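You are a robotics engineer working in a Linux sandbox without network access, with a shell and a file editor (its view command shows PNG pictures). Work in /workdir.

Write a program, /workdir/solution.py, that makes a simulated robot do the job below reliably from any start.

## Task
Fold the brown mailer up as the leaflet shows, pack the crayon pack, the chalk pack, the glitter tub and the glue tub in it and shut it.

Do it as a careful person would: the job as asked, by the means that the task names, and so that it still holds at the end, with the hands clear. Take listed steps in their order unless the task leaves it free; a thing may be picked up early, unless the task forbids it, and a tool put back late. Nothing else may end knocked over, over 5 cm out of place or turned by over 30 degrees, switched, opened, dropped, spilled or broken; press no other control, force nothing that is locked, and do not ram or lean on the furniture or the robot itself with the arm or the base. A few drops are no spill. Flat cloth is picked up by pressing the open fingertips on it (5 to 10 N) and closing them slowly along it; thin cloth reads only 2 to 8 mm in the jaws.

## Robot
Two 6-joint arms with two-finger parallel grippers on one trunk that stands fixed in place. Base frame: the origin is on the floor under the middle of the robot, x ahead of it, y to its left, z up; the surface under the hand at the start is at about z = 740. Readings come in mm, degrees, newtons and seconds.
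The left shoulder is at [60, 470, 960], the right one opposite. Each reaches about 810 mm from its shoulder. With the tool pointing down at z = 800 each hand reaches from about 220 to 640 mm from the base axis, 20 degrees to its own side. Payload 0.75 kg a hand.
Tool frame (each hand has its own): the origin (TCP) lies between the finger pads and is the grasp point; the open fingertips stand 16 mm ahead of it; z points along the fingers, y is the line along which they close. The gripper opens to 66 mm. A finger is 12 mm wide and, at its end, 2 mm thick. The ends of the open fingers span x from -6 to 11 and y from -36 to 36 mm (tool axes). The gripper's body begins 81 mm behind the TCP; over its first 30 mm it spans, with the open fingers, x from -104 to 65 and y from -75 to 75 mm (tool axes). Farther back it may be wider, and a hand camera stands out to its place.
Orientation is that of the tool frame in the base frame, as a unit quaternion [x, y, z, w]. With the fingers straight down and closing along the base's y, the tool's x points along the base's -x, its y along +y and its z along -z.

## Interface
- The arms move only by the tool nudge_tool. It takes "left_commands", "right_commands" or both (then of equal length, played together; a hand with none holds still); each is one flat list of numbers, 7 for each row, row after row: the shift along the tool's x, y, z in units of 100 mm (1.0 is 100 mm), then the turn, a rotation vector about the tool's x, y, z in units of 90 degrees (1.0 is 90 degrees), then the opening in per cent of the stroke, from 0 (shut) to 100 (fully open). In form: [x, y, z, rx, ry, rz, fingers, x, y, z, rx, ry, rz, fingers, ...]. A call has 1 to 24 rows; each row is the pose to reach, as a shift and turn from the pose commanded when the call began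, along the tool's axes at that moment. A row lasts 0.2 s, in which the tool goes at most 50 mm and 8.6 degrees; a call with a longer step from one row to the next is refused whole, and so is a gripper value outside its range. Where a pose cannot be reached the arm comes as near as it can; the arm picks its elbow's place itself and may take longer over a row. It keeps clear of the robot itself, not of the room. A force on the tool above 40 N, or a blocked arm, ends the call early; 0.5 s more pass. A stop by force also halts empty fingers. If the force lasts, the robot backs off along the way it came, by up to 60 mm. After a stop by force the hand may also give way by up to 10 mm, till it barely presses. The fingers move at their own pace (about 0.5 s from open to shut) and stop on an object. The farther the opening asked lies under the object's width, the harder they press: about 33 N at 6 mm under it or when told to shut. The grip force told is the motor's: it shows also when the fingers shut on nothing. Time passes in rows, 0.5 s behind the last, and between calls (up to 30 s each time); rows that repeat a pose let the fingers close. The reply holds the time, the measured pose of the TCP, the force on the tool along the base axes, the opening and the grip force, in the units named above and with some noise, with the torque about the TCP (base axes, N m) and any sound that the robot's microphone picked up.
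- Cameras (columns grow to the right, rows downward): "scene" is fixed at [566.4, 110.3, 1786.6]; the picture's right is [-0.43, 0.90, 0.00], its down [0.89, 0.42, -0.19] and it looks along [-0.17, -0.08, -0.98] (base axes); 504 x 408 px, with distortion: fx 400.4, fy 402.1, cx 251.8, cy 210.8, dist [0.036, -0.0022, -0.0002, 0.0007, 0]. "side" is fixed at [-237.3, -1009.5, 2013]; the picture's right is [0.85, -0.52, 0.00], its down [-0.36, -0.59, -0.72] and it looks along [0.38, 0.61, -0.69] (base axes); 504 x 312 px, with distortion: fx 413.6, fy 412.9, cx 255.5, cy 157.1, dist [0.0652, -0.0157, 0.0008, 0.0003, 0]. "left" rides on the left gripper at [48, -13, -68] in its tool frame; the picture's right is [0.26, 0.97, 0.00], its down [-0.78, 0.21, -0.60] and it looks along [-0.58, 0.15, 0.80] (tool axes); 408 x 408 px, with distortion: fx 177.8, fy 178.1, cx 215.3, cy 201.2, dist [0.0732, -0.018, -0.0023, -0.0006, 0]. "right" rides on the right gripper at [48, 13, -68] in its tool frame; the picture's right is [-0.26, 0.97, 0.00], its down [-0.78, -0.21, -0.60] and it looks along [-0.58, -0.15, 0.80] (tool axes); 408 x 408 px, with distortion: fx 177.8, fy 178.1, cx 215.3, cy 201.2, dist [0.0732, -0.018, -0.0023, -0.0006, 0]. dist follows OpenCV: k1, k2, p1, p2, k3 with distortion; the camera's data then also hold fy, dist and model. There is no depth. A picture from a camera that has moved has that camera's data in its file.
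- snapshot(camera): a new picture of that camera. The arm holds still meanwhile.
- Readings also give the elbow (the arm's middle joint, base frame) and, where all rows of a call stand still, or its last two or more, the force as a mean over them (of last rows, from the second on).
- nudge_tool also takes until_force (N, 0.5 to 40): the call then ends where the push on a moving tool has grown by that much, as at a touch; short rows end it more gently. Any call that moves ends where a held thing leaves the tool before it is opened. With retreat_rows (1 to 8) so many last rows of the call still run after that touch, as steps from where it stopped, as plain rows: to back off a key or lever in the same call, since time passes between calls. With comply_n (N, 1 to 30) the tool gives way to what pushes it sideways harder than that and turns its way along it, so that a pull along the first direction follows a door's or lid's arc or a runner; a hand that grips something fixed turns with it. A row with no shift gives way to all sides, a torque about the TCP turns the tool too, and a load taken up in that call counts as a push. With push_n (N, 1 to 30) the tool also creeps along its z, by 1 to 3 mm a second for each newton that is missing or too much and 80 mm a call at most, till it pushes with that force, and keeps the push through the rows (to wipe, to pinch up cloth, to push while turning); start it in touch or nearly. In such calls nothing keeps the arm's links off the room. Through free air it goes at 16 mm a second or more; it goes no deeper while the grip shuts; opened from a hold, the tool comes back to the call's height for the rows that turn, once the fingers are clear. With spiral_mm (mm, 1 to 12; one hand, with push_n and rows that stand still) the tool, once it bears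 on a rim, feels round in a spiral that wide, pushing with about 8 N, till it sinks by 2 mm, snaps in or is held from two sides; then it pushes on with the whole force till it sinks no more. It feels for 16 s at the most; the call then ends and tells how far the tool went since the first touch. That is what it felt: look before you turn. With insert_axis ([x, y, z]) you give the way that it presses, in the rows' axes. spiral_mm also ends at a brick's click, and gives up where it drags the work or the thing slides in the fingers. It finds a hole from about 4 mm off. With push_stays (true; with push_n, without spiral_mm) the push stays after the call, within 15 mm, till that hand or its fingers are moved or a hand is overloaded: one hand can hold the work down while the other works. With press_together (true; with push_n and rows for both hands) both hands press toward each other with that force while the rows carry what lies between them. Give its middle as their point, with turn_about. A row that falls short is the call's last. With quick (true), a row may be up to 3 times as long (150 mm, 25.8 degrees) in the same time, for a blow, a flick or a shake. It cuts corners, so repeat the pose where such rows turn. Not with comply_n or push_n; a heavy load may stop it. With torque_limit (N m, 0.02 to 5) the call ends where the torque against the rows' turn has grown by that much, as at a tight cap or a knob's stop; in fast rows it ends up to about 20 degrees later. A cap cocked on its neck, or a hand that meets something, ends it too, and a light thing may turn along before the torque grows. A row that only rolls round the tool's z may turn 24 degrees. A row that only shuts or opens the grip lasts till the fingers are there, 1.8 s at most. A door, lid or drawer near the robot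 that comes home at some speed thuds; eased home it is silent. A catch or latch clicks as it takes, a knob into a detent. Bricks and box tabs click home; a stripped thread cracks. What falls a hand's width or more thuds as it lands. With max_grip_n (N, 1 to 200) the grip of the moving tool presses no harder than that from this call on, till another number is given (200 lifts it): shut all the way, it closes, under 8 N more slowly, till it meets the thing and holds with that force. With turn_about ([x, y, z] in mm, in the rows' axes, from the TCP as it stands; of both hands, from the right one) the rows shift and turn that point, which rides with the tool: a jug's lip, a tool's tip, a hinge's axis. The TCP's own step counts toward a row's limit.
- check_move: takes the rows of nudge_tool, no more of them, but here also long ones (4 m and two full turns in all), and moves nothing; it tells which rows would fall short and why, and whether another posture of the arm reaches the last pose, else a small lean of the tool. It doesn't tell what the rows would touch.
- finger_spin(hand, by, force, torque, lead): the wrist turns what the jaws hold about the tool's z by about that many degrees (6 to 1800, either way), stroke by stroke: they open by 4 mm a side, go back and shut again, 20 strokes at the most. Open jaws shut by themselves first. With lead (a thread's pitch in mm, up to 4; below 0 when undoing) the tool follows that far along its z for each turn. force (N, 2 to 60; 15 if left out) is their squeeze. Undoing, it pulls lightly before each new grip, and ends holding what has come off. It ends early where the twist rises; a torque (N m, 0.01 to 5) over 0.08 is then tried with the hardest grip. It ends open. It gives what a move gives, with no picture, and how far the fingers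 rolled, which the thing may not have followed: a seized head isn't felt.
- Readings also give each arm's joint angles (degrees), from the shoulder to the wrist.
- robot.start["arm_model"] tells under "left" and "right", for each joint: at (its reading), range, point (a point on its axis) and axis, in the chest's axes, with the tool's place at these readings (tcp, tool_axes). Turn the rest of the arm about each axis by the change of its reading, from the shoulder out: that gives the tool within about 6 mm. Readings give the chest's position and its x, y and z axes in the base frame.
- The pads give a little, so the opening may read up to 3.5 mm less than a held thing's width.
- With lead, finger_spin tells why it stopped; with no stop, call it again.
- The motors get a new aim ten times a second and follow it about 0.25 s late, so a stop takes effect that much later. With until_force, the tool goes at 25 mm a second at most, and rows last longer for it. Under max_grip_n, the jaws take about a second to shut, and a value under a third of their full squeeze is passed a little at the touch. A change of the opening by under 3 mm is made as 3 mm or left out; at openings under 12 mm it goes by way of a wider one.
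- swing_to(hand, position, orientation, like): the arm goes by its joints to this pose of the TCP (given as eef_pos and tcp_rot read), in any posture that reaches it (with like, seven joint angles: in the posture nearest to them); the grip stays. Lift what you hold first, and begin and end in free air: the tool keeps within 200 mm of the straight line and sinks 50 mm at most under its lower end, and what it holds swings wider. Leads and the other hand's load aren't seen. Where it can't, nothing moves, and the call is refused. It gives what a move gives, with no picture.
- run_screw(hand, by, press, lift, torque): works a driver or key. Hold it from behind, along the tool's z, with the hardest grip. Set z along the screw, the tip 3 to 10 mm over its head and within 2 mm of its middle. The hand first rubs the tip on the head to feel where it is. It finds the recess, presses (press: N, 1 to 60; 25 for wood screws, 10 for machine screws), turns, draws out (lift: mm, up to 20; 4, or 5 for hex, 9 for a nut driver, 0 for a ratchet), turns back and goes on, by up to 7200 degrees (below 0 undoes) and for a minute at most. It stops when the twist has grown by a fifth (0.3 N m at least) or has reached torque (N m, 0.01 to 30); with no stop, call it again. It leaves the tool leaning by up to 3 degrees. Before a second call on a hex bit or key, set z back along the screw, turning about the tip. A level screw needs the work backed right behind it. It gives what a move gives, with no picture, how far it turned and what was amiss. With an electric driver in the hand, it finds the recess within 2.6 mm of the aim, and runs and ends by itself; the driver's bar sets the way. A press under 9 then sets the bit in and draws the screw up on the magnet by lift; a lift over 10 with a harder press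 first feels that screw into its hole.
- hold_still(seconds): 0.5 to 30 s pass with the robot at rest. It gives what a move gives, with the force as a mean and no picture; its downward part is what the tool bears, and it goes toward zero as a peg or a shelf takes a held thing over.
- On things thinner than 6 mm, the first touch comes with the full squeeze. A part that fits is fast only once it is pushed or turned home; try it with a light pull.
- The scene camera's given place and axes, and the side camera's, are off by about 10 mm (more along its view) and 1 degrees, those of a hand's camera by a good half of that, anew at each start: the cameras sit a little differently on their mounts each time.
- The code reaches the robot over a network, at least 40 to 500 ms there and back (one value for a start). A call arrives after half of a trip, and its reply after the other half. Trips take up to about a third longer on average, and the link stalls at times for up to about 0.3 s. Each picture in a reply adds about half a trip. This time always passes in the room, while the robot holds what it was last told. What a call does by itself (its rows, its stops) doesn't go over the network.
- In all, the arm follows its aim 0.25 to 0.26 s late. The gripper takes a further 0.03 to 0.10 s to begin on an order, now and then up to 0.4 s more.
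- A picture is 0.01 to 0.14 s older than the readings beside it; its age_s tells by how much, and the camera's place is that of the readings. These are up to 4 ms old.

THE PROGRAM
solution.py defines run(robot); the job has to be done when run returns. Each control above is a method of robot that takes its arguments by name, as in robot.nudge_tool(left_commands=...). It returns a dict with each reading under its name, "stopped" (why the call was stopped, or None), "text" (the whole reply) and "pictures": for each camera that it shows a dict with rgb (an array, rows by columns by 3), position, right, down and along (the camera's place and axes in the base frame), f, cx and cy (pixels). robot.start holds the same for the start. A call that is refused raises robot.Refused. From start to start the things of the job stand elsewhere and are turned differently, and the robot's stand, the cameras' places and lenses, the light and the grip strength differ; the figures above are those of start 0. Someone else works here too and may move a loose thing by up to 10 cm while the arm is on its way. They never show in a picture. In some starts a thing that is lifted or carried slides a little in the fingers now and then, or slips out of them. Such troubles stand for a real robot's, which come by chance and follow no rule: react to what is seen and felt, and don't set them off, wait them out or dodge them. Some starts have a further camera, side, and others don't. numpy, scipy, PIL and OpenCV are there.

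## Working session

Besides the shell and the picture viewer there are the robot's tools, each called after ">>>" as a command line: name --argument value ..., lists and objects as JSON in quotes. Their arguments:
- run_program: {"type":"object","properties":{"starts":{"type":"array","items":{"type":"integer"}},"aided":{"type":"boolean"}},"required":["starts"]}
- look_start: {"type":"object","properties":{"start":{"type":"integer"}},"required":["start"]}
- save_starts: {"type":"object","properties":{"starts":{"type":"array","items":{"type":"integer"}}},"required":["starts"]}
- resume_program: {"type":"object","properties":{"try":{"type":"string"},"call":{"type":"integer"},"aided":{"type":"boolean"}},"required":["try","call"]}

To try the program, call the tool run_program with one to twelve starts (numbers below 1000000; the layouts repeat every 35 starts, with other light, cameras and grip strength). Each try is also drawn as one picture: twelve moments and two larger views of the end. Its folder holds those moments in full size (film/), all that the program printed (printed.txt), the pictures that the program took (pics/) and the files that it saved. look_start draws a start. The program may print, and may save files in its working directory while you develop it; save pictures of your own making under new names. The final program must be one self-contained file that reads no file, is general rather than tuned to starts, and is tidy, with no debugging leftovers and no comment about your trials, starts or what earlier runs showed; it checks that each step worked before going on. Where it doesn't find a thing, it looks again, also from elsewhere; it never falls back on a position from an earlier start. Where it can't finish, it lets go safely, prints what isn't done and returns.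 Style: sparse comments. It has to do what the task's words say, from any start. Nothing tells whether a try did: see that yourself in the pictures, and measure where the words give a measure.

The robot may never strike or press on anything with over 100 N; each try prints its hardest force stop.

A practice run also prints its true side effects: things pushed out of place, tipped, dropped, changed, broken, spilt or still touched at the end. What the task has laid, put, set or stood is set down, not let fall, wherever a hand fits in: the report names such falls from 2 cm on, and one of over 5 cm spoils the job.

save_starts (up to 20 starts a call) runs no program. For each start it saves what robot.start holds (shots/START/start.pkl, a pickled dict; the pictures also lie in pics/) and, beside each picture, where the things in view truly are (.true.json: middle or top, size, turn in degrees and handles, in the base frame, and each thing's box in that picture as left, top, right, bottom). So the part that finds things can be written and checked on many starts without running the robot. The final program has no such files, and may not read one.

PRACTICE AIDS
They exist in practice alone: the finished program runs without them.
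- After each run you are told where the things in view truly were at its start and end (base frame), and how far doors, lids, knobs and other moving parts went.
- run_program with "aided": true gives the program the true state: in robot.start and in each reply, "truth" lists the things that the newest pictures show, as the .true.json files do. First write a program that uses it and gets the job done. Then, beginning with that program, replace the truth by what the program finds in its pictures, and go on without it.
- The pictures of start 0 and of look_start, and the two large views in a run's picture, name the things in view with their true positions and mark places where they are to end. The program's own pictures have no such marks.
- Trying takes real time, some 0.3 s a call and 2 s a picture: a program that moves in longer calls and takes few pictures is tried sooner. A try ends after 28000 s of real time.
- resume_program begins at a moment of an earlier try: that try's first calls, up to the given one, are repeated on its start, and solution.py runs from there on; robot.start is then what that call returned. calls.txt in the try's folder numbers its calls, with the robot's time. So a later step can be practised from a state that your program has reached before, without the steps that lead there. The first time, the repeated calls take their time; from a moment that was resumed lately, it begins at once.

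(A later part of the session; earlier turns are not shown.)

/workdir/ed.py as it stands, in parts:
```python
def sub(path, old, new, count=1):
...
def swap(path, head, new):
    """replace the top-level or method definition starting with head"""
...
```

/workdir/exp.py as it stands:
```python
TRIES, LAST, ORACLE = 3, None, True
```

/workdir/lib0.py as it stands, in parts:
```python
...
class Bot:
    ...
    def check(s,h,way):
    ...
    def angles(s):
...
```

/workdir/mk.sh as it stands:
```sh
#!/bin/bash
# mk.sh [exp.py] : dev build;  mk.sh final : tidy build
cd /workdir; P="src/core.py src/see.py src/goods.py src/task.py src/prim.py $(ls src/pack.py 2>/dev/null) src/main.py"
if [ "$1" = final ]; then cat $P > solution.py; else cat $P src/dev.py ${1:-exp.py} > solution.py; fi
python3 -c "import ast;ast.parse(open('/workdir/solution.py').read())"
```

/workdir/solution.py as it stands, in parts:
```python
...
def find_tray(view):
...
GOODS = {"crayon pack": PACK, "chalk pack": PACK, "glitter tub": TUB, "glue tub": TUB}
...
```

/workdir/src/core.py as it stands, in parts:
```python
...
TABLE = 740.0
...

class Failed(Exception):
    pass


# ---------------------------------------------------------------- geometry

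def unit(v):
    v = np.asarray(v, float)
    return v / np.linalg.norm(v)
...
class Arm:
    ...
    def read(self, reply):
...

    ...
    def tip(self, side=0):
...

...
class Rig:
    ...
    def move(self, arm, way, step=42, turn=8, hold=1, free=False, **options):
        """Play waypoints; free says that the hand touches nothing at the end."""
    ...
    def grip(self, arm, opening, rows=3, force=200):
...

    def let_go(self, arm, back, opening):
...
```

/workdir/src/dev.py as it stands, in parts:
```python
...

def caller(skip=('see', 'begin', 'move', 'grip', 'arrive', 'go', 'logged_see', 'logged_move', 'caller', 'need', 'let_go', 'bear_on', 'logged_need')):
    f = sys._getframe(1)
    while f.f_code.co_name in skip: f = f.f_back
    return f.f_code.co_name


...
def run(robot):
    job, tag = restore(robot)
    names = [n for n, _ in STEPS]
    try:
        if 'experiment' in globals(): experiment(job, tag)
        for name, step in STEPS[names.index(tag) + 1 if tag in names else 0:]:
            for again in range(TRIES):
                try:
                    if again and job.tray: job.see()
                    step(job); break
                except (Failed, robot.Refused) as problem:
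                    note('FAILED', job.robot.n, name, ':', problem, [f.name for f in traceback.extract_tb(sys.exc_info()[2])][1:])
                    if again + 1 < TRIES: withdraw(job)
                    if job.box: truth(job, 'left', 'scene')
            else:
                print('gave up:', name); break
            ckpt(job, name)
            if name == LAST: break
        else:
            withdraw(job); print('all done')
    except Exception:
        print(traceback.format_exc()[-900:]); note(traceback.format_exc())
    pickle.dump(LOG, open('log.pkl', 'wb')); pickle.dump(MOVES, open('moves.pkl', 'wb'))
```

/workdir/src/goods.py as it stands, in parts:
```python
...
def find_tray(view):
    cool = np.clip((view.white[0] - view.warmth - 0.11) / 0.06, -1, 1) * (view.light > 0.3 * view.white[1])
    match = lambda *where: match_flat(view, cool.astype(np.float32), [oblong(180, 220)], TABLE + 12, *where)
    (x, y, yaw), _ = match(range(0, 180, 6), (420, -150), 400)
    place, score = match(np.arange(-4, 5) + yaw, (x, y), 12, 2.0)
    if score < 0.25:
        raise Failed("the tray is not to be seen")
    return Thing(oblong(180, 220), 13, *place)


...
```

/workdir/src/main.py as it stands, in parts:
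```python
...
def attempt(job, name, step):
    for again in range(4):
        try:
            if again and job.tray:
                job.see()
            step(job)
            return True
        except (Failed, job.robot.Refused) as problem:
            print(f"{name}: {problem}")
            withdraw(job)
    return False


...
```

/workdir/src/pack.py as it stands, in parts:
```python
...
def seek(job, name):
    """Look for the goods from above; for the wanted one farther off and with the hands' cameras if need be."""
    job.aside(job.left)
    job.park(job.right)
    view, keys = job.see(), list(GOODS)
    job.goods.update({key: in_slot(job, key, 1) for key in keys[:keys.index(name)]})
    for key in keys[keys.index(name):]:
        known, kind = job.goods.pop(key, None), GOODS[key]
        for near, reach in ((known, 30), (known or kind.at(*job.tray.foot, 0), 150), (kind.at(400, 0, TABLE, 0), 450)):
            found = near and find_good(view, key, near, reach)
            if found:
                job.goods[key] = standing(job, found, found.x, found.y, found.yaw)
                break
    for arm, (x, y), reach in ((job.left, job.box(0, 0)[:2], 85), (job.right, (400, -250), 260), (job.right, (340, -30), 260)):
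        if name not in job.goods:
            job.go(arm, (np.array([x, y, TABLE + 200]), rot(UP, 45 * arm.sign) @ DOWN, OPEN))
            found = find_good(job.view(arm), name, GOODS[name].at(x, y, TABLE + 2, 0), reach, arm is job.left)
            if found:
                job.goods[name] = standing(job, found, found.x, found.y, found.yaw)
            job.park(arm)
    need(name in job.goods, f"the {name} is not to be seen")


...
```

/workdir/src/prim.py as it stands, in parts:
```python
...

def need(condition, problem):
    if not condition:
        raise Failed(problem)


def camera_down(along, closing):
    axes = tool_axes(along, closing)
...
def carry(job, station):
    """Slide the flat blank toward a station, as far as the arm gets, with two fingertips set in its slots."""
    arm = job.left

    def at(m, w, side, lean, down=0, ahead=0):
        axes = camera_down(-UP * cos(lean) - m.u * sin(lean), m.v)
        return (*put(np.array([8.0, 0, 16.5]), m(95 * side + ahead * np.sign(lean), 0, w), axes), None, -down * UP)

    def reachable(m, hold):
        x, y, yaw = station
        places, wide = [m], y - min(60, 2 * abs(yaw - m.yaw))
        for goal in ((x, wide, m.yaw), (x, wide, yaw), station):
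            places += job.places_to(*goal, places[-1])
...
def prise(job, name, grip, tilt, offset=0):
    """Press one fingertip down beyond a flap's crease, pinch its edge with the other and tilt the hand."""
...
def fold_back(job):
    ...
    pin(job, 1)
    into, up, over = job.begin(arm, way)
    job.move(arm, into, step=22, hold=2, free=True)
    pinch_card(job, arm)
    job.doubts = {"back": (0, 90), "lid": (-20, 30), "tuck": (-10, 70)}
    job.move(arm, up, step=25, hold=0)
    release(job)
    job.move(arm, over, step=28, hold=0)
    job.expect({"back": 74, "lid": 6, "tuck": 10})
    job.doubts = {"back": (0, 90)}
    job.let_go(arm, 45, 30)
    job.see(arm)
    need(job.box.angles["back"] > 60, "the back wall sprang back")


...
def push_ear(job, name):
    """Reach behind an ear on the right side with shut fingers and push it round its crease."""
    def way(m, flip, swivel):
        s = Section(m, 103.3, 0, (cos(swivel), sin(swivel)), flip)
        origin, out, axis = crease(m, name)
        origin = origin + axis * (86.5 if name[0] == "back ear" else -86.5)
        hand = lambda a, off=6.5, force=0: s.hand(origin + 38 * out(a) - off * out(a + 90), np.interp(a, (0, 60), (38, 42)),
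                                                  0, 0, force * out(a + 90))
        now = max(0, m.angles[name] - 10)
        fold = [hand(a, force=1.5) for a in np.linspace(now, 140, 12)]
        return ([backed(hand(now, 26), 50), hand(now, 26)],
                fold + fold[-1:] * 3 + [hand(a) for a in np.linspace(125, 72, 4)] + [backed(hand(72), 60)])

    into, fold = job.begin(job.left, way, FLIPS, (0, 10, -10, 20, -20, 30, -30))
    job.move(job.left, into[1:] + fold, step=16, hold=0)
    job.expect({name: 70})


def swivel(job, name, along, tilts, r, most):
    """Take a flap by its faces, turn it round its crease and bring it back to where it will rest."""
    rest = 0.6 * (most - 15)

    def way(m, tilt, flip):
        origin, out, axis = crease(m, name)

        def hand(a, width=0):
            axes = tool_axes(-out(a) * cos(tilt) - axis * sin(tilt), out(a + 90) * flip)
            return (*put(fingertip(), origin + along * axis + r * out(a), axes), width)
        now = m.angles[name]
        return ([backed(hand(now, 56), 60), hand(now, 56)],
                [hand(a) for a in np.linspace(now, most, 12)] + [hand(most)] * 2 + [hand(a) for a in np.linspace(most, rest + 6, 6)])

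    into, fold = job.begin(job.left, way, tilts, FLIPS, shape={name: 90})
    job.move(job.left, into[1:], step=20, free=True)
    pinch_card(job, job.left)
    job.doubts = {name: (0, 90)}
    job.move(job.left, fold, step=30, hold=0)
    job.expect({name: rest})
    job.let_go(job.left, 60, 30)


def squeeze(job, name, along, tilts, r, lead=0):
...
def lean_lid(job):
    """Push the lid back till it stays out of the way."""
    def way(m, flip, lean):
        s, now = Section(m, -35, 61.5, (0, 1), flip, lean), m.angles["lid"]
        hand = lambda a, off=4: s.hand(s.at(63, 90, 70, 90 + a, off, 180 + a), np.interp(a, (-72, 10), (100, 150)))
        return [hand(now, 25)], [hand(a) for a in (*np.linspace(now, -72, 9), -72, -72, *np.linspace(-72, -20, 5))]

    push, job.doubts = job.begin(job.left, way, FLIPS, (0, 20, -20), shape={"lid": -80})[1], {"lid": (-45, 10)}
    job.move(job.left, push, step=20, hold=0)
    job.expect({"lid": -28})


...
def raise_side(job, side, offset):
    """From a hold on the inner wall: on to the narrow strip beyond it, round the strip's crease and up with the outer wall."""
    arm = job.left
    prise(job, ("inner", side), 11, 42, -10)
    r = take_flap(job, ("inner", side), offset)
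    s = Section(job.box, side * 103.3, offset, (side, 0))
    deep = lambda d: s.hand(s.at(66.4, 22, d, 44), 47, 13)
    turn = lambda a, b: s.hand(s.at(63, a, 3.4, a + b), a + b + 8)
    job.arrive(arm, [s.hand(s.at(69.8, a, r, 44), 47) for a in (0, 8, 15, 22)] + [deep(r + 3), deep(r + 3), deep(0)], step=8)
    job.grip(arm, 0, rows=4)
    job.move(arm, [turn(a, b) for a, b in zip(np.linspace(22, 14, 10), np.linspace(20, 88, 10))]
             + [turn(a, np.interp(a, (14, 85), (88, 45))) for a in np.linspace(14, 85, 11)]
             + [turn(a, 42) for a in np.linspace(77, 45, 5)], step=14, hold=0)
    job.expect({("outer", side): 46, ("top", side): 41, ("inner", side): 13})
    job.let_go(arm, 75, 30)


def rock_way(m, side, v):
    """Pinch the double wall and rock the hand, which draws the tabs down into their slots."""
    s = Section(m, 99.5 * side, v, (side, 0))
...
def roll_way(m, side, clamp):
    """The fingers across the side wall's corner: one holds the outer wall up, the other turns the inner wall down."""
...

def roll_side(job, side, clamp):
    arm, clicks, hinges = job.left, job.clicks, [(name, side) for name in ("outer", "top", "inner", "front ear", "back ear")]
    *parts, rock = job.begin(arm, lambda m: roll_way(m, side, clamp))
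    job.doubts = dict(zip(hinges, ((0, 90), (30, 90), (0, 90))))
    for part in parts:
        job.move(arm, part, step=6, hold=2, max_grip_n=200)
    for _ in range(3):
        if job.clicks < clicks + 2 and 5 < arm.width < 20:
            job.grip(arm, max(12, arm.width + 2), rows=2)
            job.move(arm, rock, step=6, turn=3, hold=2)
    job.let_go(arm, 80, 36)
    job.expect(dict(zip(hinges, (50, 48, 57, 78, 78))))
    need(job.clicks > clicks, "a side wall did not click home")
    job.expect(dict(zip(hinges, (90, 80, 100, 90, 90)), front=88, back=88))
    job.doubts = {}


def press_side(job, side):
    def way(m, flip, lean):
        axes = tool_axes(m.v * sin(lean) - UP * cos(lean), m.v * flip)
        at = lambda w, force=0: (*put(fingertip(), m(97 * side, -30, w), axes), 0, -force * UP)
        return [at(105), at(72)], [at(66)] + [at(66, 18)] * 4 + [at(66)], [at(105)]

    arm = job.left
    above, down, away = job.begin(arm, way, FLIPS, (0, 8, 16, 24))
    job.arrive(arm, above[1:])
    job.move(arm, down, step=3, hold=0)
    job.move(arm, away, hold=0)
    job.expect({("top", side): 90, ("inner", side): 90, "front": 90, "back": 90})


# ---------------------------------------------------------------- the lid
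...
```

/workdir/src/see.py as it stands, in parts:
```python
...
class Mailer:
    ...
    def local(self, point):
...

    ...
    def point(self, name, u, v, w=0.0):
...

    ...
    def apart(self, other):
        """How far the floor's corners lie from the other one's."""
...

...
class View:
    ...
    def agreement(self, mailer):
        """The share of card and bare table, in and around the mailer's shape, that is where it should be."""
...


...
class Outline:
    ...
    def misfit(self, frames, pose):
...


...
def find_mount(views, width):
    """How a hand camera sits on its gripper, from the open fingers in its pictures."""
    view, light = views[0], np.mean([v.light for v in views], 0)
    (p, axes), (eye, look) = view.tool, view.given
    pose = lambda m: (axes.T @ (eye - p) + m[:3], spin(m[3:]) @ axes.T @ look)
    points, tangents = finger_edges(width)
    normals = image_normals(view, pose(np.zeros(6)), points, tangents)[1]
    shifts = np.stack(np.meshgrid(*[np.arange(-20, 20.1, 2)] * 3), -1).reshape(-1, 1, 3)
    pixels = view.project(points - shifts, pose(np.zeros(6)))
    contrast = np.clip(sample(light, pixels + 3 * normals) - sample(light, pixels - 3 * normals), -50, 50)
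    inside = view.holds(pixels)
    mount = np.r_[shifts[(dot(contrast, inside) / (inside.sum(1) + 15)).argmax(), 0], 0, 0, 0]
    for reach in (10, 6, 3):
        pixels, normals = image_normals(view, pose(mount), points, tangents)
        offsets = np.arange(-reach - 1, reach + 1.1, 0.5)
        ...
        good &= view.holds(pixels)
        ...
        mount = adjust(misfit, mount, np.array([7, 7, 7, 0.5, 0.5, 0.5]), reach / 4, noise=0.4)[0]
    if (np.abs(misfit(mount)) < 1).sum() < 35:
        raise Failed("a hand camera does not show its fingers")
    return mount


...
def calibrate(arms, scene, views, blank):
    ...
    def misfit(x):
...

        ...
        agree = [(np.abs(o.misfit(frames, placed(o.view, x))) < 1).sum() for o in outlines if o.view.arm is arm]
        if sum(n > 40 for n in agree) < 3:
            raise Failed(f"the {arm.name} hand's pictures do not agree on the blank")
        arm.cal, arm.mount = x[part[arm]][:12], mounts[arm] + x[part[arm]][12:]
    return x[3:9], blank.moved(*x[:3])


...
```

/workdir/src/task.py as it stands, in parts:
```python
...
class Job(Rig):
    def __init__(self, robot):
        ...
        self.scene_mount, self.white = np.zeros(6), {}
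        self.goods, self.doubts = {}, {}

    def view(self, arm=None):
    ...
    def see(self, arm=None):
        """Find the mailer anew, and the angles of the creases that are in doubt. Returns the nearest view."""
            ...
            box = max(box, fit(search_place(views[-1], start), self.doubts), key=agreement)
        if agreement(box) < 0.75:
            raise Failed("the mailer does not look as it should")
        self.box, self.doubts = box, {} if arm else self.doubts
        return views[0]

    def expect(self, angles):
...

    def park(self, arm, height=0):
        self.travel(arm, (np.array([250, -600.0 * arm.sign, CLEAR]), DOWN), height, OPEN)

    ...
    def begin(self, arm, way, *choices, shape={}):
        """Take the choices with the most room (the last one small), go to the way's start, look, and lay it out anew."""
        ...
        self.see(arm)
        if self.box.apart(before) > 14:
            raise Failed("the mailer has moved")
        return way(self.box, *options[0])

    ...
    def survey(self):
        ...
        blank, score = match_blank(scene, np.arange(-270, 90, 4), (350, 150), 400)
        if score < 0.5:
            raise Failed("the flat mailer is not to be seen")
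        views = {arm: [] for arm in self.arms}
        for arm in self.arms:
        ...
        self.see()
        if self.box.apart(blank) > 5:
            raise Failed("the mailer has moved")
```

```bash
cd /workdir && cp -r src old/src_before_checks && cat > /tmp/e1.py <<'EOF'
exec(open('/workdir/ed.py').read())
sub('task.py', '''    def park(self, arm, height=0):''', '''    def check(self, name, expected, low, high):
        """Look whether a crease has stayed near the angle that it should spring back to."""
        self.expect({name: expected})
        self.doubts = {name: (low, high)}
        self.see(self.left)
        need(abs(self.box.angles[name] - expected) < 0.55 * abs(expected), "the card sprang back")

    def park(self, arm, height=0):''')
sub('prim.py', '''def need(condition, problem):
    if not condition:
        raise Failed(problem)


''', '')
sub('core.py', '''class Failed(Exception):
    pass
''', '''class Failed(Exception):
    pass


def need(condition, problem):
    if not condition:
        raise Failed(problem)
''')
sub('prim.py', '''    job.expect({name: 70})
''', '''    job.check(name, 70, 0, 90)
''')
sub('prim.py', '''    job.expect({name: rest})
    job.let_go(job.left, 60, 30)
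''', '''    job.let_go(job.left, 60, 30)
    job.check(name, rest, 0, 90)
''')
sub('prim.py', '''    job.expect({"lid": -28})
''', '''    job.check("lid", -28, -45, 10)
''')
sub('prim.py', '''    job.let_go(arm, 75, 30)
''', '''    job.let_go(arm, 75, 30)
    job.doubts = {("outer", side): (0, 70), ("top", side): (0, 70)}
    job.see(arm)
    need(job.box.point(("inner", side), side * 232, 0)[2] > TABLE + 50, "the side wall fell back")
''')
sub('prim.py', '''    job.move(arm, down, step=3, hold=0)
    job.move(arm, away, hold=0)
''', '''    job.move(arm, down, step=3, hold=0)
    height = job.box.local(arm.tip())[2]
    job.move(arm, away, hold=0)
    need(height < 76, "the side wall stands too high")
''')
sub('prim.py', '''    job.expect({"back": 74, "lid": 6, "tuck": 10})
    job.doubts = {"back": (0, 90)}
''', '''    job.expect({"back": 74, "lid": 6, "tuck": 10})
    job.doubts = {"back": (0, 90)}
''')
sub('pack.py', '''    view, keys = job.see(), list(GOODS)
''', '''    view, keys = job.see(), list(GOODS)
    job.tray = find_tray(view)
''')
sub('main.py', '''                job.see()
''', '''                job.tray = find_tray(job.see())
''')
sub('dev.py', '''if again and job.tray: job.see()''', '''if again and job.tray: job.tray = find_tray(job.see())''')
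sub('dev.py', "'bear_on', 'logged_need')", "'bear_on', 'check', 'logged_need')")
EOF
python3 /tmp/e1.py && cat dry.py && grep -n "raise Failed" src/*.py
```

```text
# kinematic dry run: python3 dry.py [layouts]
import sys,pickle,json,glob,time,traceback,os
P="src/core.py src/see.py src/goods.py src/task.py src/prim.py src/pack.py src/main.py".split()
exec(''.join(open(p).read() for p in P if os.path.exists(p)))
np.set_printoptions(precision=0,suppress=True)
def layout(n):
    T={}
    for f in glob.glob(f'shots/{n}/pics/*.true.json'):
        for t in json.load(open(f))['things']: T[t['name']]=t
    return T
class Fake:
    Refused=KeyError
    def __init__(s,n):
        s.start=pickle.load(open('shots/%d/start.pkl'%n,'rb')); s.r={k:v for k,v in s.start.items() if k!='pictures'}; s.rows=0; s.calls=0
        s.arm={k:Arm(k,s.start) for k in ('left','right')}; s.pose={k:a.reading for k,a in s.arm.items()}; s.r.update(stopped=None,text='click'); s.trace=[]
    def nudge_tool(s,**kw):
        s.calls+=1
        for k in ('left','right'):
            if k+'_commands' in kw:
                rows=np.reshape(kw[k+'_commands'],(-1,7)); s.rows+=len(rows)+2.5; p0,a0=s.pose[k]
                assert len(rows)<=24 and rows[:,6].max()<=100.001 and rows[:,6].min()>=0
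                for r in rows:
                    p,a=p0+a0@r[:3]*100,a0@spin(r[3:6]*90)
                s.pose[k]=p,a; q=s.arm[k].inverse(p,a)
                if q is None: q=s.arm[k].inverse(p+5*unit(s.arm[k].shoulder-p),a)
                s.r.update({k+'_eef_pos':p,k+'_tcp_rot':Rotation.from_matrix(a).as_quat(),k+'_joint angles':[*q[:2],0,*q[2:]],k+'_grip_width':(r[6]*.66+7 if round(r[6]*.66) in (30,36) else max(r[6]*.66,2)) if abs(r[6]*.66-20)>.01 else 38,k+'_wrist_force':[0,0,12]})
        return s.r
    def swing_to(s,**kw): return s.r
TRACE=[]
_cmd=Arm.commands
def cmd(a,rows):
    TRACE.extend((a.name,*r[:3]) for r in rows); return _cmd(a,rows)
Arm.commands=cmd
need=lambda *a:None
Arm.learn_lag=lambda *a:None
LOOKS=[0]
def see(job,arm=None): LOOKS[0]+=1+bool(arm)
Job.view=lambda job,arm=None:None
REAL={}
def find_good(view,name,near,reach,*a): return near if reach<25 else REAL[name]
_tr=transfer
def transfer(job,arm,name,start,goal,tilt):
    INFO.append('%s%s(%.0f %.0f %.0f t%d)'%(name[:3],arm.name[0],goal.x,goal.y,wrap(goal.yaw),tilt) if not in_mailer(job,goal) else '%s t%d'%(name[:3],tilt)); r=_tr(job,arm,name,start,goal,tilt); REAL[name]=job.goods[name]; return r
INFO=[]
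Job.see=see
_merit=Job.merit; BEST=[]
def merit(job,*a):
    m=_merit(job,*a); BEST.append(m); return m
Job.merit=merit
_begin=Job.begin; LOW=[]
def begin(job,arm,way,*c,**k):
    BEST.clear(); out=_begin(job,arm,way,*c,**k); m=_merit(job,arm,out,k.get('shape',{}))
    if m<THR: LOW.append('%s:%.0f'%(sys._getframe(1).f_code.co_name,m))
    return out
Job.begin=begin
THR=1; FIRST=1
def dry(n,verbose=False):
    T=layout(n); robot=Fake(n); job=Job(robot); LOOKS[0]=0; LOW.clear(); TRACE.clear(); job.T=T
    for a in job.arms: a.lag[:]=0; job.park(a,CLEAR)
    m=T['brown mailer']; job.box=Mailer(*m['centre'][:2],m['yaw'])
    t=T.get('goods tray')
    if t: job.tray=Thing(oblong(180,220),13,*t['centre'][:2],t['yaw'])
    else:
        it=[T[k] for k in T if 'pack' in k or 'tub' in k]; job.tray=find_tray(View(robot.start['pictures']['scene']))
    goods=[Thing(oblong(*t['size'][:2]),t['size'][2],*t['centre'][:2],t['yaw'],744) for k,t in T.items() if 'pack' in k or 'tub' in k]
    out=[]; INFO.clear(); REAL.update({k:GOODS[k].at(*T[k]['centre'][:2],744,T[k]['yaw']) for k in GOODS})
    if 'setup' in globals(): setup(job)
    for name,step in STEPS[FIRST:]:
        r0=robot.rows; k0=len(TRACE); t0=time.time()
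        try: step(job)
        except Failed as e: out.append('FAIL %s: %s %s'%(name,e,[f.name for f in traceback.extract_tb(sys.exc_info()[2])][1:])); break
        tr=TRACE[k0:]
        if tr and not job.goods:
            pts=np.vstack([hand_points([(p,a)],w) for k,p,a,w in tr if p[2]<850] or [np.zeros((1,3))])
            g=min(t.distance(pts) for t in goods+[job.tray])
            if g<8: out.append('%s y%.0f: goods %.0f'%(name[-14:],job.box.y,g))
        if verbose: print('%-30s %4.0fs cpu %.1f'%(name,(robot.rows-r0)*.2,time.time()-t0),'box %.0f %.0f %.0f'%(job.box.x,job.box.y,job.box.yaw))
    print(n,'t %.0f calls %d looks %d'%(robot.rows*.2,robot.calls,LOOKS[0]),LOW,out,*INFO)
    return job
if 'pack' in sys.argv:
    sys.argv.remove('pack'); FIRST=-5
    def setup(job):
        a=dict.fromkeys(NAMES,90.); a.update({'floor':0,'lid':-27,'tuck':70,('wing',1):95,('wing',-1):95}); job.box=job.kept_clear(Mailer(*LEFT_OUT,a))
if __name__=='__main__':
    ns=list(map(int,sys.argv[1:])) or range(35)
    for n in ns: dry(n,len(ns)==1)
src/core.py:44:        raise Failed(problem)
src/core.py:219:                raise Failed(f"the {self.name} hand cannot reach {np.round(p)}")
src/core.py:328:                raise Failed(f"the {arm.name} hand was stopped")
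src/goods.py:36:        raise Failed("the tray is not to be seen")
src/pack.py:112:    raise Failed(f"the {name} cannot be brought into the left hand's reach")
src/prim.py:75:    raise Failed("the fingertips did not enter the slots")
src/see.py:345:        raise Failed("a hand camera does not show its fingers")
src/see.py:384:            raise Failed(f"the {arm.name} hand's pictures do not agree on the blank")
src/task.py:38:            raise Failed("the mailer does not look as it should")
src/task.py:72:            raise Failed(f"the {arm.name} hand finds no free way")
src/task.py:93:            raise Failed("the mailer has moved")
src/task.py:137:            raise Failed("the flat mailer is not to be seen")
src/task.py:152:            raise Failed("the mailer has moved")
```

```bash
cd /workdir && cat > /tmp/e2.py <<'EOF'
exec(open('/workdir/ed.py').read())
sub('prim.py', '''    arm = job.left
    prise(job, ("inner", side), 11, 42, -10)
''', '''    arm, raised = job.left, lambda: job.box.point(("inner", side), side * 232, 0)[2] > TABLE + 60
    if raised():
        return
    prise(job, ("inner", side), 11, 42, -10)
''')
sub('prim.py', '''    need(job.box.point(("inner", side), side * 232, 0)[2] > TABLE + 50, "the side wall fell back")
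''', '''    need(raised(), "the side wall fell back")
''')
swap('prim.py', 'def roll_side(', '''
def roll_side(job, side, clamp):
    arm, clicks, hinges = job.left, job.clicks, [(name, side) for name in ("outer", "top", "inner", "front ear", "back ear")]
    if side in job.latched:
        return
    *parts, rock = job.begin(arm, lambda m: roll_way(m, side, clamp))
    try:
        for part in parts:
            job.move(arm, part, step=6, hold=2, max_grip_n=200)
        for _ in range(3):
            if job.clicks < clicks + 2 and 5 < arm.width < 20:
                job.grip(arm, max(12, arm.width + 2), rows=2)
                job.move(arm, rock, step=6, turn=3, hold=2)
    finally:
        if job.clicks > clicks:
            job.latched.add(side)
            job.expect(dict(zip(hinges, (90, 80, 100, 90, 90)), front=88, back=88))
        else:
            job.expect(dict(zip(hinges, (50, 48, 57, 78, 78))))
            job.doubts = dict(zip(hinges, ((0, 90), (30, 90), (0, 90))))
    job.let_go(arm, 80, 36)
    need(side in job.latched, "a side wall did not click home")
''')
sub('task.py', '''        self.goods, self.doubts = {}, {}
''', '''        self.goods, self.doubts, self.latched = {}, {}, set()
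''')
sub('goods.py', '''    if score < 0.25:
        raise Failed("the tray is not to be seen")
''', '''    need(score > 0.25, "the tray is not to be seen")
''')
sub('see.py', '''    if (np.abs(misfit(mount)) < 1).sum() < 35:
        raise Failed("a hand camera does not show its fingers")
''', '''    need((np.abs(misfit(mount)) < 1).sum() >= 35, "a hand camera does not show its fingers")
''')
sub('see.py', '''        if sum(n > 40 for n in agree) < 3:
            raise Failed(f"the {arm.name} hand's pictures do not agree on the blank")
''', '''        need(sum(n > 40 for n in agree) >= 3, f"the {arm.name} hand's pictures do not agree on the blank")
''')
sub('task.py', '''        if agreement(box) < 0.75:
            raise Failed("the mailer does not look as it should")
''', '''        need(agreement(box) > 0.75, "the mailer does not look as it should")
''')
sub('task.py', '''        if self.box.apart(before) > 14:
            raise Failed("the mailer has moved")
''', '''        need(self.box.apart(before) < 14, "the mailer has moved")
''')
sub('task.py', '''        if score < 0.5:
            raise Failed("the flat mailer is not to be seen")
''', '''        need(score > 0.5, "the flat mailer is not to be seen")
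''')
sub('task.py', '''        if self.box.apart(blank) > 5:
            raise Failed("the mailer has moved")
''', '''        need(self.box.apart(blank) < 5, "the mailer has moved")
''')
EOF
python3 /tmp/e2.py && sed -i 's/^Job.see=see$/Job.see=see\n_ft=find_tray\nfind_tray=lambda v: _ft(v) if v else JOB[0].tray\nJOB=[0]/; s/job.T=T$/job.T=T; JOB[0]=job/' dry.py && time (python3 dry.py 3 14 & python3 dry.py 33 26; wait)
```

```text
3 t 826 calls 299 looks 114 ['roll_side:-7'] [] crar(290 0 90 t0) cra t10 char(290 0 90 t0) cha t10 glir(290 0 -90 t0) gli t10 glur(290 0 -90 t0) glu t0
14 t 798 calls 286 looks 118 ['roll_side:-7'] ['the back wall y279: goods 5', 'ght inner wall y269: goods 5', 'the right wall y269: goods 5'] crar(270 60 -180 t-20) cra t10 char(270 60 0 t10) cha t10 gli t20 glu t20
33 t 831 calls 301 looks 114 ['roll_side:-7'] ['the back wall y294: goods 5', 'ght inner wall y302: goods 5', 'the right wall y302: goods 5'] crar(290 0 90 t10) cra t10 char(290 0 0 t38) cha t10 glir(290 0 90 t0) gli t10 glur(290 0 90 t-10) glu t0
26 t 824 calls 299 looks 114 ['roll_side:-7'] ['ght inner wall y278: goods 5', 'the right wall y278: goods 5'] crar(270 80 0 t10) cra t10 char(330 -40 90 t0) cha t0 glir(290 -40 90 t0) gli t10 glur(290 -40 90 t0) glu t0
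real	1m6.621s
user	2m1.578s
sys	0m0.343s
```

```bash
cd /workdir && echo "TRIES, LAST, ORACLE = 4, None, False" > exp.py && ./mk.sh
```

```text
(no output)
```

>>> run_program --starts '[8,33,12,1,35,37,39,41,42,44,45,46]' --aided true

```text
start 8: the program ran to its end; ended at 1818 s after 860 calls; force stops 0; side effects: none; picture: runs/095_start8/film.png
truly, at the start (base frame, mm): brown mailer middle [274.0, 266.0, 741.0], turned -103.0 degrees; crayon pack middle [361.0, -271.0, 753.0], turned 80.0 degrees; brown mailer inside top [278.0, 265.0, 743.0], turned -103.0 degrees; chalk pack middle [380.0, -193.0, 753.0], turned 75.0 degrees; glitter tub middle [458.0, -294.0, 756.0], turned 77.0 degrees; glue tub middle [477.0, -216.0, 756.0], turned 77.0 degrees; brown mailer right back ear middle [334.0, 121.0, 741.0], turned to 0.0 degrees (shut 90.0, open 0.0); brown mailer right lid wing middle [428.0, 111.0, 741.0], turned to 0.0 degrees (shut 90.0, open 0.0); brown mailer right wall top middle [235.0, 101.0, 741.0], turned to 0.0 degrees (shut 90.0, open 0.0); brown mailer right outer wall middle [243.0, 135.0, 741.0], turned to 0.0 degrees (shut 90.0, open 0.0); brown mailer right inner wall middle [227.0, 67.0, 741.0], turned to 0.0 degrees (shut 90.0, open 0.0); brown mailer back wall middle [365.0, 245.0, 741.0], turned to -0.0 degrees (shut 90.0, open 0.0); brown mailer lid middle [454.0, 224.0, 741.0], turned to -0.0 degrees (shut 90.0, open 0.0); brown mailer right front ear middle [156.0, 163.0, 741.0], turned to -0.0 degrees (shut 90.0, open 0.0); goods tray middle [411.0, -242.0, 746.0], turned 77.0 degrees; brown mailer tuck flap middle [539.0, 204.0, 741.0], turned to -0.0 degrees (shut 90.0, open 0.0)
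truly, at the end (base frame, mm): brown mailer middle [386.0, 199.0, 741.0], turned -89.0 degrees; crayon pack middle [389.0, 251.0, 752.0], turned 87.0 degrees; brown mailer inside top [390.0, 199.0, 743.0], turned -89.0 degrees; chalk pack middle [385.0, 200.0, 752.0], turned -89.0 degrees; glitter tub middle [410.0, 152.0, 755.0], turned -103.0 degrees; glue tub middle [286.0, -10.0, 752.0], turned 76.0 degrees; brown mailer left lid wing middle [451.0, 291.0, 870.0], turned to 93.2 degrees (shut 90.0, open 0.0); brown mailer left wall top middle [384.0, 299.0, 805.0], turned to 88.8 degrees (shut 90.0, open 0.0); brown mailer left outer wall middle [384.0, 303.0, 773.0], turned to 89.6 degrees (shut 90.0, open 0.0); brown mailer left front ear middle [349.0, 298.0, 772.0], turned to 89.5 degrees (shut 90.0, open 0.0); brown mailer left inner wall middle [384.0, 295.0, 774.0], turned to 90.6 degrees (shut 90.0, open 0.0); brown mailer left back ear middle [418.0, 300.0, 772.0], turned to 89.5 degrees (shut 90.0, open 0.0); brown mailer tuck flap middle [481.0, 201.0, 934.0], turned to 66.6 degrees (shut 90.0, open 0.0); brown mailer lid middle [474.0, 201.0, 859.0], turned to -24.6 degrees (shut 90.0, open 0.0); brown mailer front wall middle [324.0, 198.0, 773.0], turned to 89.2 degrees (shut 90.0, open 0.0); brown mailer back wall middle [448.0, 200.0, 773.0], turned to 89.2 degrees (shut 90.0, open 0.0)
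truly, parts that move: brown mailer right back ear turns from 90 (shut) to 0 (open) degrees: 0 at the start, -1.2 to 100.8 on the way, 89.5 at the end; brown mailer right lid wing turns from 90 (shut) to 0 (open) degrees: 0 at the start, -0.6 to 172 on the way, 92.7 at the end; brown mailer right wall top turns from 90 (shut) to 0 (open) degrees: 0 at the start, -0.1 to 93.4 on the way, 92.8 at the end; brown mailer right outer wall turns from 90 (shut) to 0 (open) degrees: 0 at the start, -0.1 to 90.4 on the way, 89.6 at the end; brown mailer right inner wall turns from 90 (shut) to 0 (open) degrees: 0 at the start, -0.1 to 111.1 on the way, 86.5 at the end; brown mailer back wall turns from 90 (shut) to 0 (open) degrees: -0 at the start, -0.1 to 137.7 on the way, 89.2 at the end; brown mailer lid turns from 90 (shut) to 0 (open) degrees: -0 at the start, -28.1 to 21.8 on the way, -24.6 at the end; brown mailer right front ear turns from 90 (shut) to 0 (open) degrees: -0 at the start, -5 to 103.3 on the way, 89.5 at the end
gave up: packing the glue tub

start 33: the program ran to its end; ended at 731 s after 351 calls; force stops 0; side effects: kit box front is still touched; picture: runs/095_start33/film.png
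truly, at the start (base frame, mm): brown mailer middle [349.0, 378.0, 741.0], turned -96.0 degrees; crayon pack middle [412.0, -12.0, 753.0], turned 10.0 degrees; brown mailer inside top [353.0, 378.0, 743.0], turned -96.0 degrees; chalk pack middle [491.0, -2.0, 753.0], turned 5.0 degrees; glitter tub middle [424.0, -111.0, 756.0], turned 7.0 degrees; glue tub middle [504.0, -101.0, 756.0], turned 7.0 degrees; goods tray middle [457.0, -48.0, 746.0], turned 7.0 degrees; brown mailer right inner wall middle [326.0, 175.0, 741.0], turned to 0.0 degrees (shut 90.0, open 0.0); brown mailer front wall middle [257.0, 389.0, 741.0], turned to 0.0 degrees (shut 90.0, open 0.0); brown mailer right outer wall middle [334.0, 244.0, 741.0], turned to 0.0 degrees (shut 90.0, open 0.0); brown mailer back wall middle [441.0, 368.0, 741.0], turned to -0.0 degrees (shut 90.0, open 0.0); brown mailer right front ear middle [244.0, 262.0, 741.0], turned to -0.0 degrees (shut 90.0, open 0.0); brown mailer right back ear middle [426.0, 242.0, 741.0], turned to 0.0 degrees (shut 90.0, open 0.0); brown mailer right wall top middle [330.0, 210.0, 741.0], turned to 0.0 degrees (shut 90.0, open 0.0); brown mailer left outer wall middle [364.0, 513.0, 741.0], turned to 0.0 degrees (shut 90.0, open 0.0); brown mailer left front ear middle [272.0, 515.0, 741.0], turned to -0.0 degrees (shut 90.0, open 0.0)
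truly, at the end (base frame, mm): brown mailer middle [383.0, 300.0, 741.0], turned 83.0 degrees; crayon pack middle [412.0, -12.0, 753.0], turned 10.0 degrees; brown mailer inside top [379.0, 300.0, 743.0], turned 83.0 degrees; chalk pack middle [491.0, -2.0, 753.0], turned 5.0 degrees; glitter tub middle [424.0, -111.0, 756.0], turned 7.0 degrees; glue tub middle [504.0, -101.0, 756.0], turned 7.0 degrees; brown mailer front wall middle [443.0, 293.0, 773.0], turned to 91.9 degrees (shut 90.0, open 0.0); brown mailer left lid wing middle [257.0, 198.0, 841.0], turned to 0.2 degrees (shut 90.0, open 0.0); brown mailer left back ear middle [283.0, 183.0, 760.0], turned to 0.1 degrees (shut 90.0, open 0.0); brown mailer right front ear middle [431.0, 406.0, 771.0], turned to 64.9 degrees (shut 90.0, open 0.0); brown mailer right outer wall middle [398.0, 434.0, 742.0], turned to 1.3 degrees (shut 90.0, open 0.0); brown mailer left front ear middle [427.0, 166.0, 772.0], turned to 1.2 degrees (shut 90.0, open 0.0); brown mailer left inner wall middle [359.0, 98.0, 750.0], turned to 16.1 degrees (shut 90.0, open 0.0); brown mailer back wall middle [296.0, 310.0, 761.0], turned to 37.3 degrees (shut 90.0, open 0.0); brown mailer left wall top middle [363.0, 131.0, 742.0], turned to 0.4 degrees (shut 90.0, open 0.0); brown mailer left outer wall middle [367.0, 166.0, 742.0], turned to 0.0 degrees (shut 90.0, open 0.0)
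truly, parts that move: brown mailer right inner wall turns from 90 (shut) to 0 (open) degrees: 0 at the start, -0.1 to 42.3 on the way, 13.4 at the end; brown mailer front wall turns from 90 (shut) to 0 (open) degrees: 0 at the start, 0 to 140.1 on the way, 91.9 at the end; brown mailer right outer wall turns from 90 (shut) to 0 (open) degrees: 0 at the start, -0.1 to 49.5 on the way, 1.3 at the end; brown mailer back wall turns from 90 (shut) to 0 (open) degrees: -0 at the start, -0.3 to 65.7 on the way, 37.3 at the end; brown mailer right front ear turns from 90 (shut) to 0 (open) degrees: -0 at the start, -6.1 to 95.3 on the way, 64.9 at the end; brown mailer right back ear turns from 90 (shut) to 0 (open) degrees: 0 at the start, -1.5 to 88 on the way, 63.3 at the end; brown mailer right wall top turns from 90 (shut) to 0 (open) degrees: 0 at the start, -0.1 to 74 on the way, 39.2 at the end; brown mailer left outer wall turns from 90 (shut) to 0 (open) degrees: 0 at the start, -0.1 to 2 on the way, 0 at the end
gave up: rolling the right wall

start 12: the program ran to its end; ended at 1864 s after 834 calls; force stops 0; side effects: none; picture: runs/095_start12/film.png
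truly, at the start (base frame, mm): brown mailer middle [314.0, 208.0, 741.0], turned -123.0 degrees; crayon pack middle [384.0, -269.0, 753.0], turned 139.0 degrees; brown mailer inside top [318.0, 206.0, 743.0], turned -123.0 degrees; chalk pack middle [327.0, -213.0, 753.0], turned 134.0 degrees; glitter tub middle [454.0, -197.0, 756.0], turned 136.0 degrees; glue tub middle [397.0, -142.0, 756.0], turned 136.0 degrees; goods tray middle [385.0, -211.0, 746.0], turned 136.0 degrees; brown mailer right outer wall middle [240.0, 95.0, 741.0], turned to 0.0 degrees (shut 90.0, open 0.0); brown mailer right back ear middle [321.0, 51.0, 741.0], turned to 0.0 degrees (shut 90.0, open 0.0); brown mailer right wall top middle [221.0, 66.0, 741.0], turned to 0.0 degrees (shut 90.0, open 0.0); brown mailer right inner wall middle [202.0, 37.0, 741.0], turned to 0.0 degrees (shut 90.0, open 0.0); brown mailer back wall middle [392.0, 157.0, 741.0], turned to -0.0 degrees (shut 90.0, open 0.0); brown mailer right front ear middle [168.0, 152.0, 741.0], turned to -0.0 degrees (shut 90.0, open 0.0); brown mailer right lid wing middle [406.0, 10.0, 741.0], turned to 0.0 degrees (shut 90.0, open 0.0); brown mailer front wall middle [237.0, 259.0, 741.0], turned to 0.0 degrees (shut 90.0, open 0.0); brown mailer lid middle [468.0, 106.0, 741.0], turned to -0.0 degrees (shut 90.0, open 0.0)
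truly, at the end (base frame, mm): brown mailer middle [391.0, 199.0, 741.0], turned -90.0 degrees; crayon pack middle [395.0, 252.0, 752.0], turned 86.0 degrees; brown mailer inside top [395.0, 199.0, 743.0], turned -90.0 degrees; chalk pack middle [393.0, 204.0, 752.0], turned -88.0 degrees; glitter tub middle [419.0, 154.0, 755.0], turned 76.0 degrees; glue tub middle [288.0, -9.0, 752.0], turned 136.0 degrees; brown mailer left lid wing middle [459.0, 290.0, 869.0], turned to 93.9 degrees (shut 90.0, open 0.0); brown mailer left wall top middle [391.0, 300.0, 805.0], turned to 89.6 degrees (shut 90.0, open 0.0); brown mailer left outer wall middle [391.0, 303.0, 773.0], turned to 89.6 degrees (shut 90.0, open 0.0); brown mailer left front ear middle [356.0, 299.0, 772.0], turned to 89.5 degrees (shut 90.0, open 0.0); brown mailer left inner wall middle [391.0, 296.0, 774.0], turned to 89.8 degrees (shut 90.0, open 0.0); brown mailer left back ear middle [425.0, 300.0, 772.0], turned to 89.5 degrees (shut 90.0, open 0.0); brown mailer tuck flap middle [488.0, 200.0, 933.0], turned to 66.4 degrees (shut 90.0, open 0.0); brown mailer lid middle [480.0, 200.0, 858.0], turned to -25.4 degrees (shut 90.0, open 0.0); brown mailer front wall middle [329.0, 199.0, 773.0], turned to 89.2 degrees (shut 90.0, open 0.0); brown mailer back wall middle [453.0, 200.0, 773.0], turned to 89.3 degrees (shut 90.0, open 0.0)
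truly, parts that move: brown mailer right outer wall turns from 90 (shut) to 0 (open) degrees: 0 at the start, -0.1 to 90.4 on the way, 89.6 at the end; brown mailer right back ear turns from 90 (shut) to 0 (open) degrees: 0 at the start, -1.2 to 104.6 on the way, 89.5 at the end; brown mailer right wall top turns from 90 (shut) to 0 (open) degrees: 0 at the start, 0 to 93.1 on the way, 92.7 at the end; brown mailer right inner wall turns from 90 (shut) to 0 (open) degrees: 0 at the start, 0 to 110.5 on the way, 86.6 at the end; brown mailer back wall turns from 90 (shut) to 0 (open) degrees: -0 at the start, -0.2 to 137.4 on the way, 89.3 at the end; brown mailer right front ear turns from 90 (shut) to 0 (open) degrees: -0 at the start, -5.7 to 90 on the way, 89.5 at the end; brown mailer right lid wing turns from 90 (shut) to 0 (open) degrees: 0 at the start, -1.3 to 172 on the way, 93.7 at the end; brown mailer front wall turns from 90 (shut) to 0 (open) degrees: 0 at the start, 0 to 139.8 on the way, 89.2 at the end
gave up: packing the glue tub

start 1: the program ran to its end; ended at 1631 s after 788 calls; force stops 0; side effects: none; picture: runs/095_start1/film.png
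truly, at the start (base frame, mm): brown mailer middle [294.0, 220.0, 741.0], turned -62.0 degrees; crayon pack middle [373.0, -223.0, 753.0], turned 73.0 degrees; brown mailer inside top [297.0, 222.0, 743.0], turned -62.0 degrees; chalk pack middle [401.0, -148.0, 753.0], turned 68.0 degrees; glitter tub middle [467.0, -257.0, 756.0], turned 70.0 degrees; glue tub middle [494.0, -182.0, 756.0], turned 70.0 degrees; brown mailer right outer wall middle [357.0, 101.0, 741.0], turned to 0.0 degrees (shut 90.0, open 0.0); brown mailer right wall top middle [373.0, 70.0, 741.0], turned to 0.0 degrees (shut 90.0, open 0.0); brown mailer right front ear middle [272.0, 65.0, 741.0], turned to -0.0 degrees (shut 90.0, open 0.0); brown mailer right inner wall middle [389.0, 40.0, 741.0], turned to 0.0 degrees (shut 90.0, open 0.0); brown mailer right back ear middle [435.0, 151.0, 741.0], turned to 0.0 degrees (shut 90.0, open 0.0); brown mailer front wall middle [212.0, 177.0, 741.0], turned to 0.0 degrees (shut 90.0, open 0.0); brown mailer back wall middle [376.0, 264.0, 741.0], turned to -0.0 degrees (shut 90.0, open 0.0); brown mailer right lid wing middle [512.0, 205.0, 741.0], turned to 0.0 degrees (shut 90.0, open 0.0); brown mailer lid middle [457.0, 307.0, 741.0], turned to -0.0 degrees (shut 90.0, open 0.0); goods tray middle [426.0, -200.0, 746.0], turned 70.0 degrees
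truly, at the end (base frame, mm): brown mailer middle [388.0, 213.0, 741.0], turned -88.0 degrees; crayon pack middle [388.0, 266.0, 752.0], turned -88.0 degrees; brown mailer inside top [392.0, 213.0, 743.0], turned -88.0 degrees; chalk pack middle [391.0, 217.0, 752.0], turned -86.0 degrees; glitter tub middle [414.0, 168.0, 755.0], turned 12.0 degrees; glue tub middle [290.0, 1.0, 752.0], turned 70.0 degrees; brown mailer left lid wing middle [456.0, 305.0, 869.0], turned to 93.7 degrees (shut 90.0, open 0.0); brown mailer left wall top middle [385.0, 313.0, 805.0], turned to 82.5 degrees (shut 90.0, open 0.0); brown mailer left outer wall middle [385.0, 316.0, 773.0], turned to 89.6 degrees (shut 90.0, open 0.0); brown mailer left inner wall middle [385.0, 309.0, 774.0], turned to 96.8 degrees (shut 90.0, open 0.0); brown mailer left back ear middle [419.0, 314.0, 772.0], turned to 89.5 degrees (shut 90.0, open 0.0); brown mailer tuck flap middle [490.0, 216.0, 932.0], turned to 66.3 degrees (shut 90.0, open 0.0); brown mailer lid middle [479.0, 215.0, 857.0], turned to -27.7 degrees (shut 90.0, open 0.0); brown mailer front wall middle [326.0, 211.0, 773.0], turned to 89.2 degrees (shut 90.0, open 0.0); brown mailer back wall middle [450.0, 215.0, 773.0], turned to 89.2 degrees (shut 90.0, open 0.0); brown mailer right lid wing middle [461.0, 124.0, 869.0], turned to 93.2 degrees (shut 90.0, open 0.0)
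truly, parts that move: brown mailer right outer wall turns from 90 (shut) to 0 (open) degrees: 0 at the start, -0.1 to 90.4 on the way, 89.6 at the end; brown mailer right wall top turns from 90 (shut) to 0 (open) degrees: 0 at the start, -0.1 to 94.4 on the way, 93.3 at the end; brown mailer right front ear turns from 90 (shut) to 0 (open) degrees: -0 at the start, -5.8 to 91.4 on the way, 89.5 at the end; brown mailer right inner wall turns from 90 (shut) to 0 (open) degrees: 0 at the start, 0 to 111 on the way, 86 at the end; brown mailer right back ear turns from 90 (shut) to 0 (open) degrees: 0 at the start, -1.2 to 93.1 on the way, 89.5 at the end; brown mailer front wall turns from 90 (shut) to 0 (open) degrees: 0 at the start, 0 to 139.8 on the way, 89.2 at the end; brown mailer back wall turns from 90 (shut) to 0 (open) degrees: -0 at the start, -0.2 to 137.6 on the way, 89.2 at the end; brown mailer right lid wing turns from 90 (shut) to 0 (open) degrees: 0 at the start, -1.9 to 172 on the way, 93.2 at the end
gave up: packing the glue tub

start 35: the program ran to its end; ended at 1717 s after 791 calls; force stops 0; side effects: none; picture: runs/095_start35/film.png
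truly, at the start (base frame, mm): brown mailer middle [378.0, 123.0, 741.0], turned -67.0 degrees; crayon pack middle [447.0, -299.0, 753.0], turned 161.0 degrees; brown mailer inside top [382.0, 125.0, 743.0], turned -67.0 degrees; chalk pack middle [373.0, -269.0, 753.0], turned 156.0 degrees; glitter tub middle [485.0, -206.0, 756.0], turned 158.0 degrees; glue tub middle [411.0, -176.0, 756.0], turned 158.0 degrees; brown mailer right front ear middle [343.0, -30.0, 741.0], turned to -0.0 degrees (shut 90.0, open 0.0); brown mailer front wall middle [293.0, 87.0, 741.0], turned to 0.0 degrees (shut 90.0, open 0.0); brown mailer right outer wall middle [430.0, -1.0, 741.0], turned to 0.0 degrees (shut 90.0, open 0.0); brown mailer right wall top middle [444.0, -33.0, 741.0], turned to 0.0 degrees (shut 90.0, open 0.0); goods tray middle [426.0, -245.0, 746.0], turned 158.0 degrees; brown mailer right inner wall middle [457.0, -65.0, 741.0], turned to 0.0 degrees (shut 90.0, open 0.0); brown mailer right back ear middle [512.0, 41.0, 741.0], turned to 0.0 degrees (shut 90.0, open 0.0); brown mailer back wall middle [464.0, 159.0, 741.0], turned to -0.0 degrees (shut 90.0, open 0.0); brown mailer left front ear middle [244.0, 205.0, 741.0], turned to -0.0 degrees (shut 90.0, open 0.0); brown mailer left outer wall middle [326.0, 248.0, 741.0], turned to 0.0 degrees (shut 90.0, open 0.0)
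truly, at the end (base frame, mm): brown mailer middle [384.0, 209.0, 741.0], turned -87.0 degrees; crayon pack middle [381.0, 265.0, 752.0], turned -88.0 degrees; brown mailer inside top [388.0, 210.0, 743.0], turned -87.0 degrees; chalk pack middle [387.0, 212.0, 752.0], turned -87.0 degrees; glitter tub middle [411.0, 164.0, 755.0], turned 101.0 degrees; glue tub middle [287.0, -2.0, 752.0], turned 158.0 degrees; brown mailer left lid wing middle [448.0, 304.0, 869.0], turned to 93.1 degrees (shut 90.0, open 0.0); brown mailer left wall top middle [379.0, 309.0, 805.0], turned to 89.5 degrees (shut 90.0, open 0.0); brown mailer left outer wall middle [379.0, 313.0, 773.0], turned to 89.6 degrees (shut 90.0, open 0.0); brown mailer left front ear middle [344.0, 308.0, 772.0], turned to 89.5 degrees (shut 90.0, open 0.0); brown mailer left inner wall middle [379.0, 306.0, 774.0], turned to 89.8 degrees (shut 90.0, open 0.0); brown mailer tuck flap middle [483.0, 214.0, 933.0], turned to 66.1 degrees (shut 90.0, open 0.0); brown mailer lid middle [473.0, 214.0, 858.0], turned to -26.5 degrees (shut 90.0, open 0.0); brown mailer front wall middle [322.0, 206.0, 773.0], turned to 89.3 degrees (shut 90.0, open 0.0); brown mailer back wall middle [446.0, 213.0, 773.0], turned to 89.3 degrees (shut 90.0, open 0.0); brown mailer right lid wing middle [458.0, 123.0, 869.0], turned to 94.1 degrees (shut 90.0, open 0.0)
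truly, parts that move: brown mailer right front ear turns from 90 (shut) to 0 (open) degrees: -0 at the start, -5.5 to 90.2 on the way, 89.5 at the end; brown mailer front wall turns from 90 (shut) to 0 (open) degrees: 0 at the start, 0 to 139.6 on the way, 89.3 at the end; brown mailer right outer wall turns from 90 (shut) to 0 (open) degrees: 0 at the start, -0.1 to 90.4 on the way, 89.6 at the end; brown mailer right wall top turns from 90 (shut) to 0 (open) degrees: 0 at the start, -0.1 to 90.2 on the way, 90 at the end; brown mailer right inner wall turns from 90 (shut) to 0 (open) degrees: 0 at the start, 0 to 110.7 on the way, 89.4 at the end; brown mailer right back ear turns from 90 (shut) to 0 (open) degrees: 0 at the start, -1.2 to 93.1 on the way, 89.5 at the end; brown mailer back wall turns from 90 (shut) to 0 (open) degrees: -0 at the start, -0.2 to 137.6 on the way, 89.3 at the end; brown mailer left front ear turns from 90 (shut) to 0 (open) degrees: -0 at the start, -5.5 to 172 on the way, 89.5 at the end
gave up: packing the glue tub

start 37: the program ran to its end; ended at 1416 s after 765 calls; force stops 0; side effects: none; picture: runs/095_start37/film.png
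truly, at the start (base frame, mm): brown mailer middle [355.0, 142.0, 741.0], turned -74.0 degrees; crayon pack middle [402.0, -199.0, 753.0], turned -74.0 degrees; brown mailer inside top [359.0, 143.0, 743.0], turned -74.0 degrees; chalk pack middle [420.0, -277.0, 753.0], turned -79.0 degrees; glitter tub middle [305.0, -221.0, 756.0], turned -77.0 degrees; glue tub middle [322.0, -299.0, 756.0], turned -77.0 degrees; brown mailer right outer wall middle [392.0, 12.0, 741.0], turned to 0.0 degrees (shut 90.0, open 0.0); brown mailer right front ear middle [302.0, -6.0, 741.0], turned to -0.0 degrees (shut 90.0, open 0.0); brown mailer right wall top middle [402.0, -22.0, 741.0], turned to 0.0 degrees (shut 90.0, open 0.0); brown mailer front wall middle [266.0, 116.0, 741.0], turned to 0.0 degrees (shut 90.0, open 0.0); brown mailer right inner wall middle [411.0, -55.0, 741.0], turned to 0.0 degrees (shut 90.0, open 0.0); brown mailer right back ear middle [478.0, 44.0, 741.0], turned to 0.0 degrees (shut 90.0, open 0.0); brown mailer back wall middle [445.0, 167.0, 741.0], turned to -0.0 degrees (shut 90.0, open 0.0); brown mailer left front ear middle [232.0, 239.0, 741.0], turned to -0.0 degrees (shut 90.0, open 0.0); goods tray middle [370.0, -247.0, 746.0], turned -77.0 degrees; brown mailer left outer wall middle [318.0, 271.0, 741.0], turned to 0.0 degrees (shut 90.0, open 0.0)
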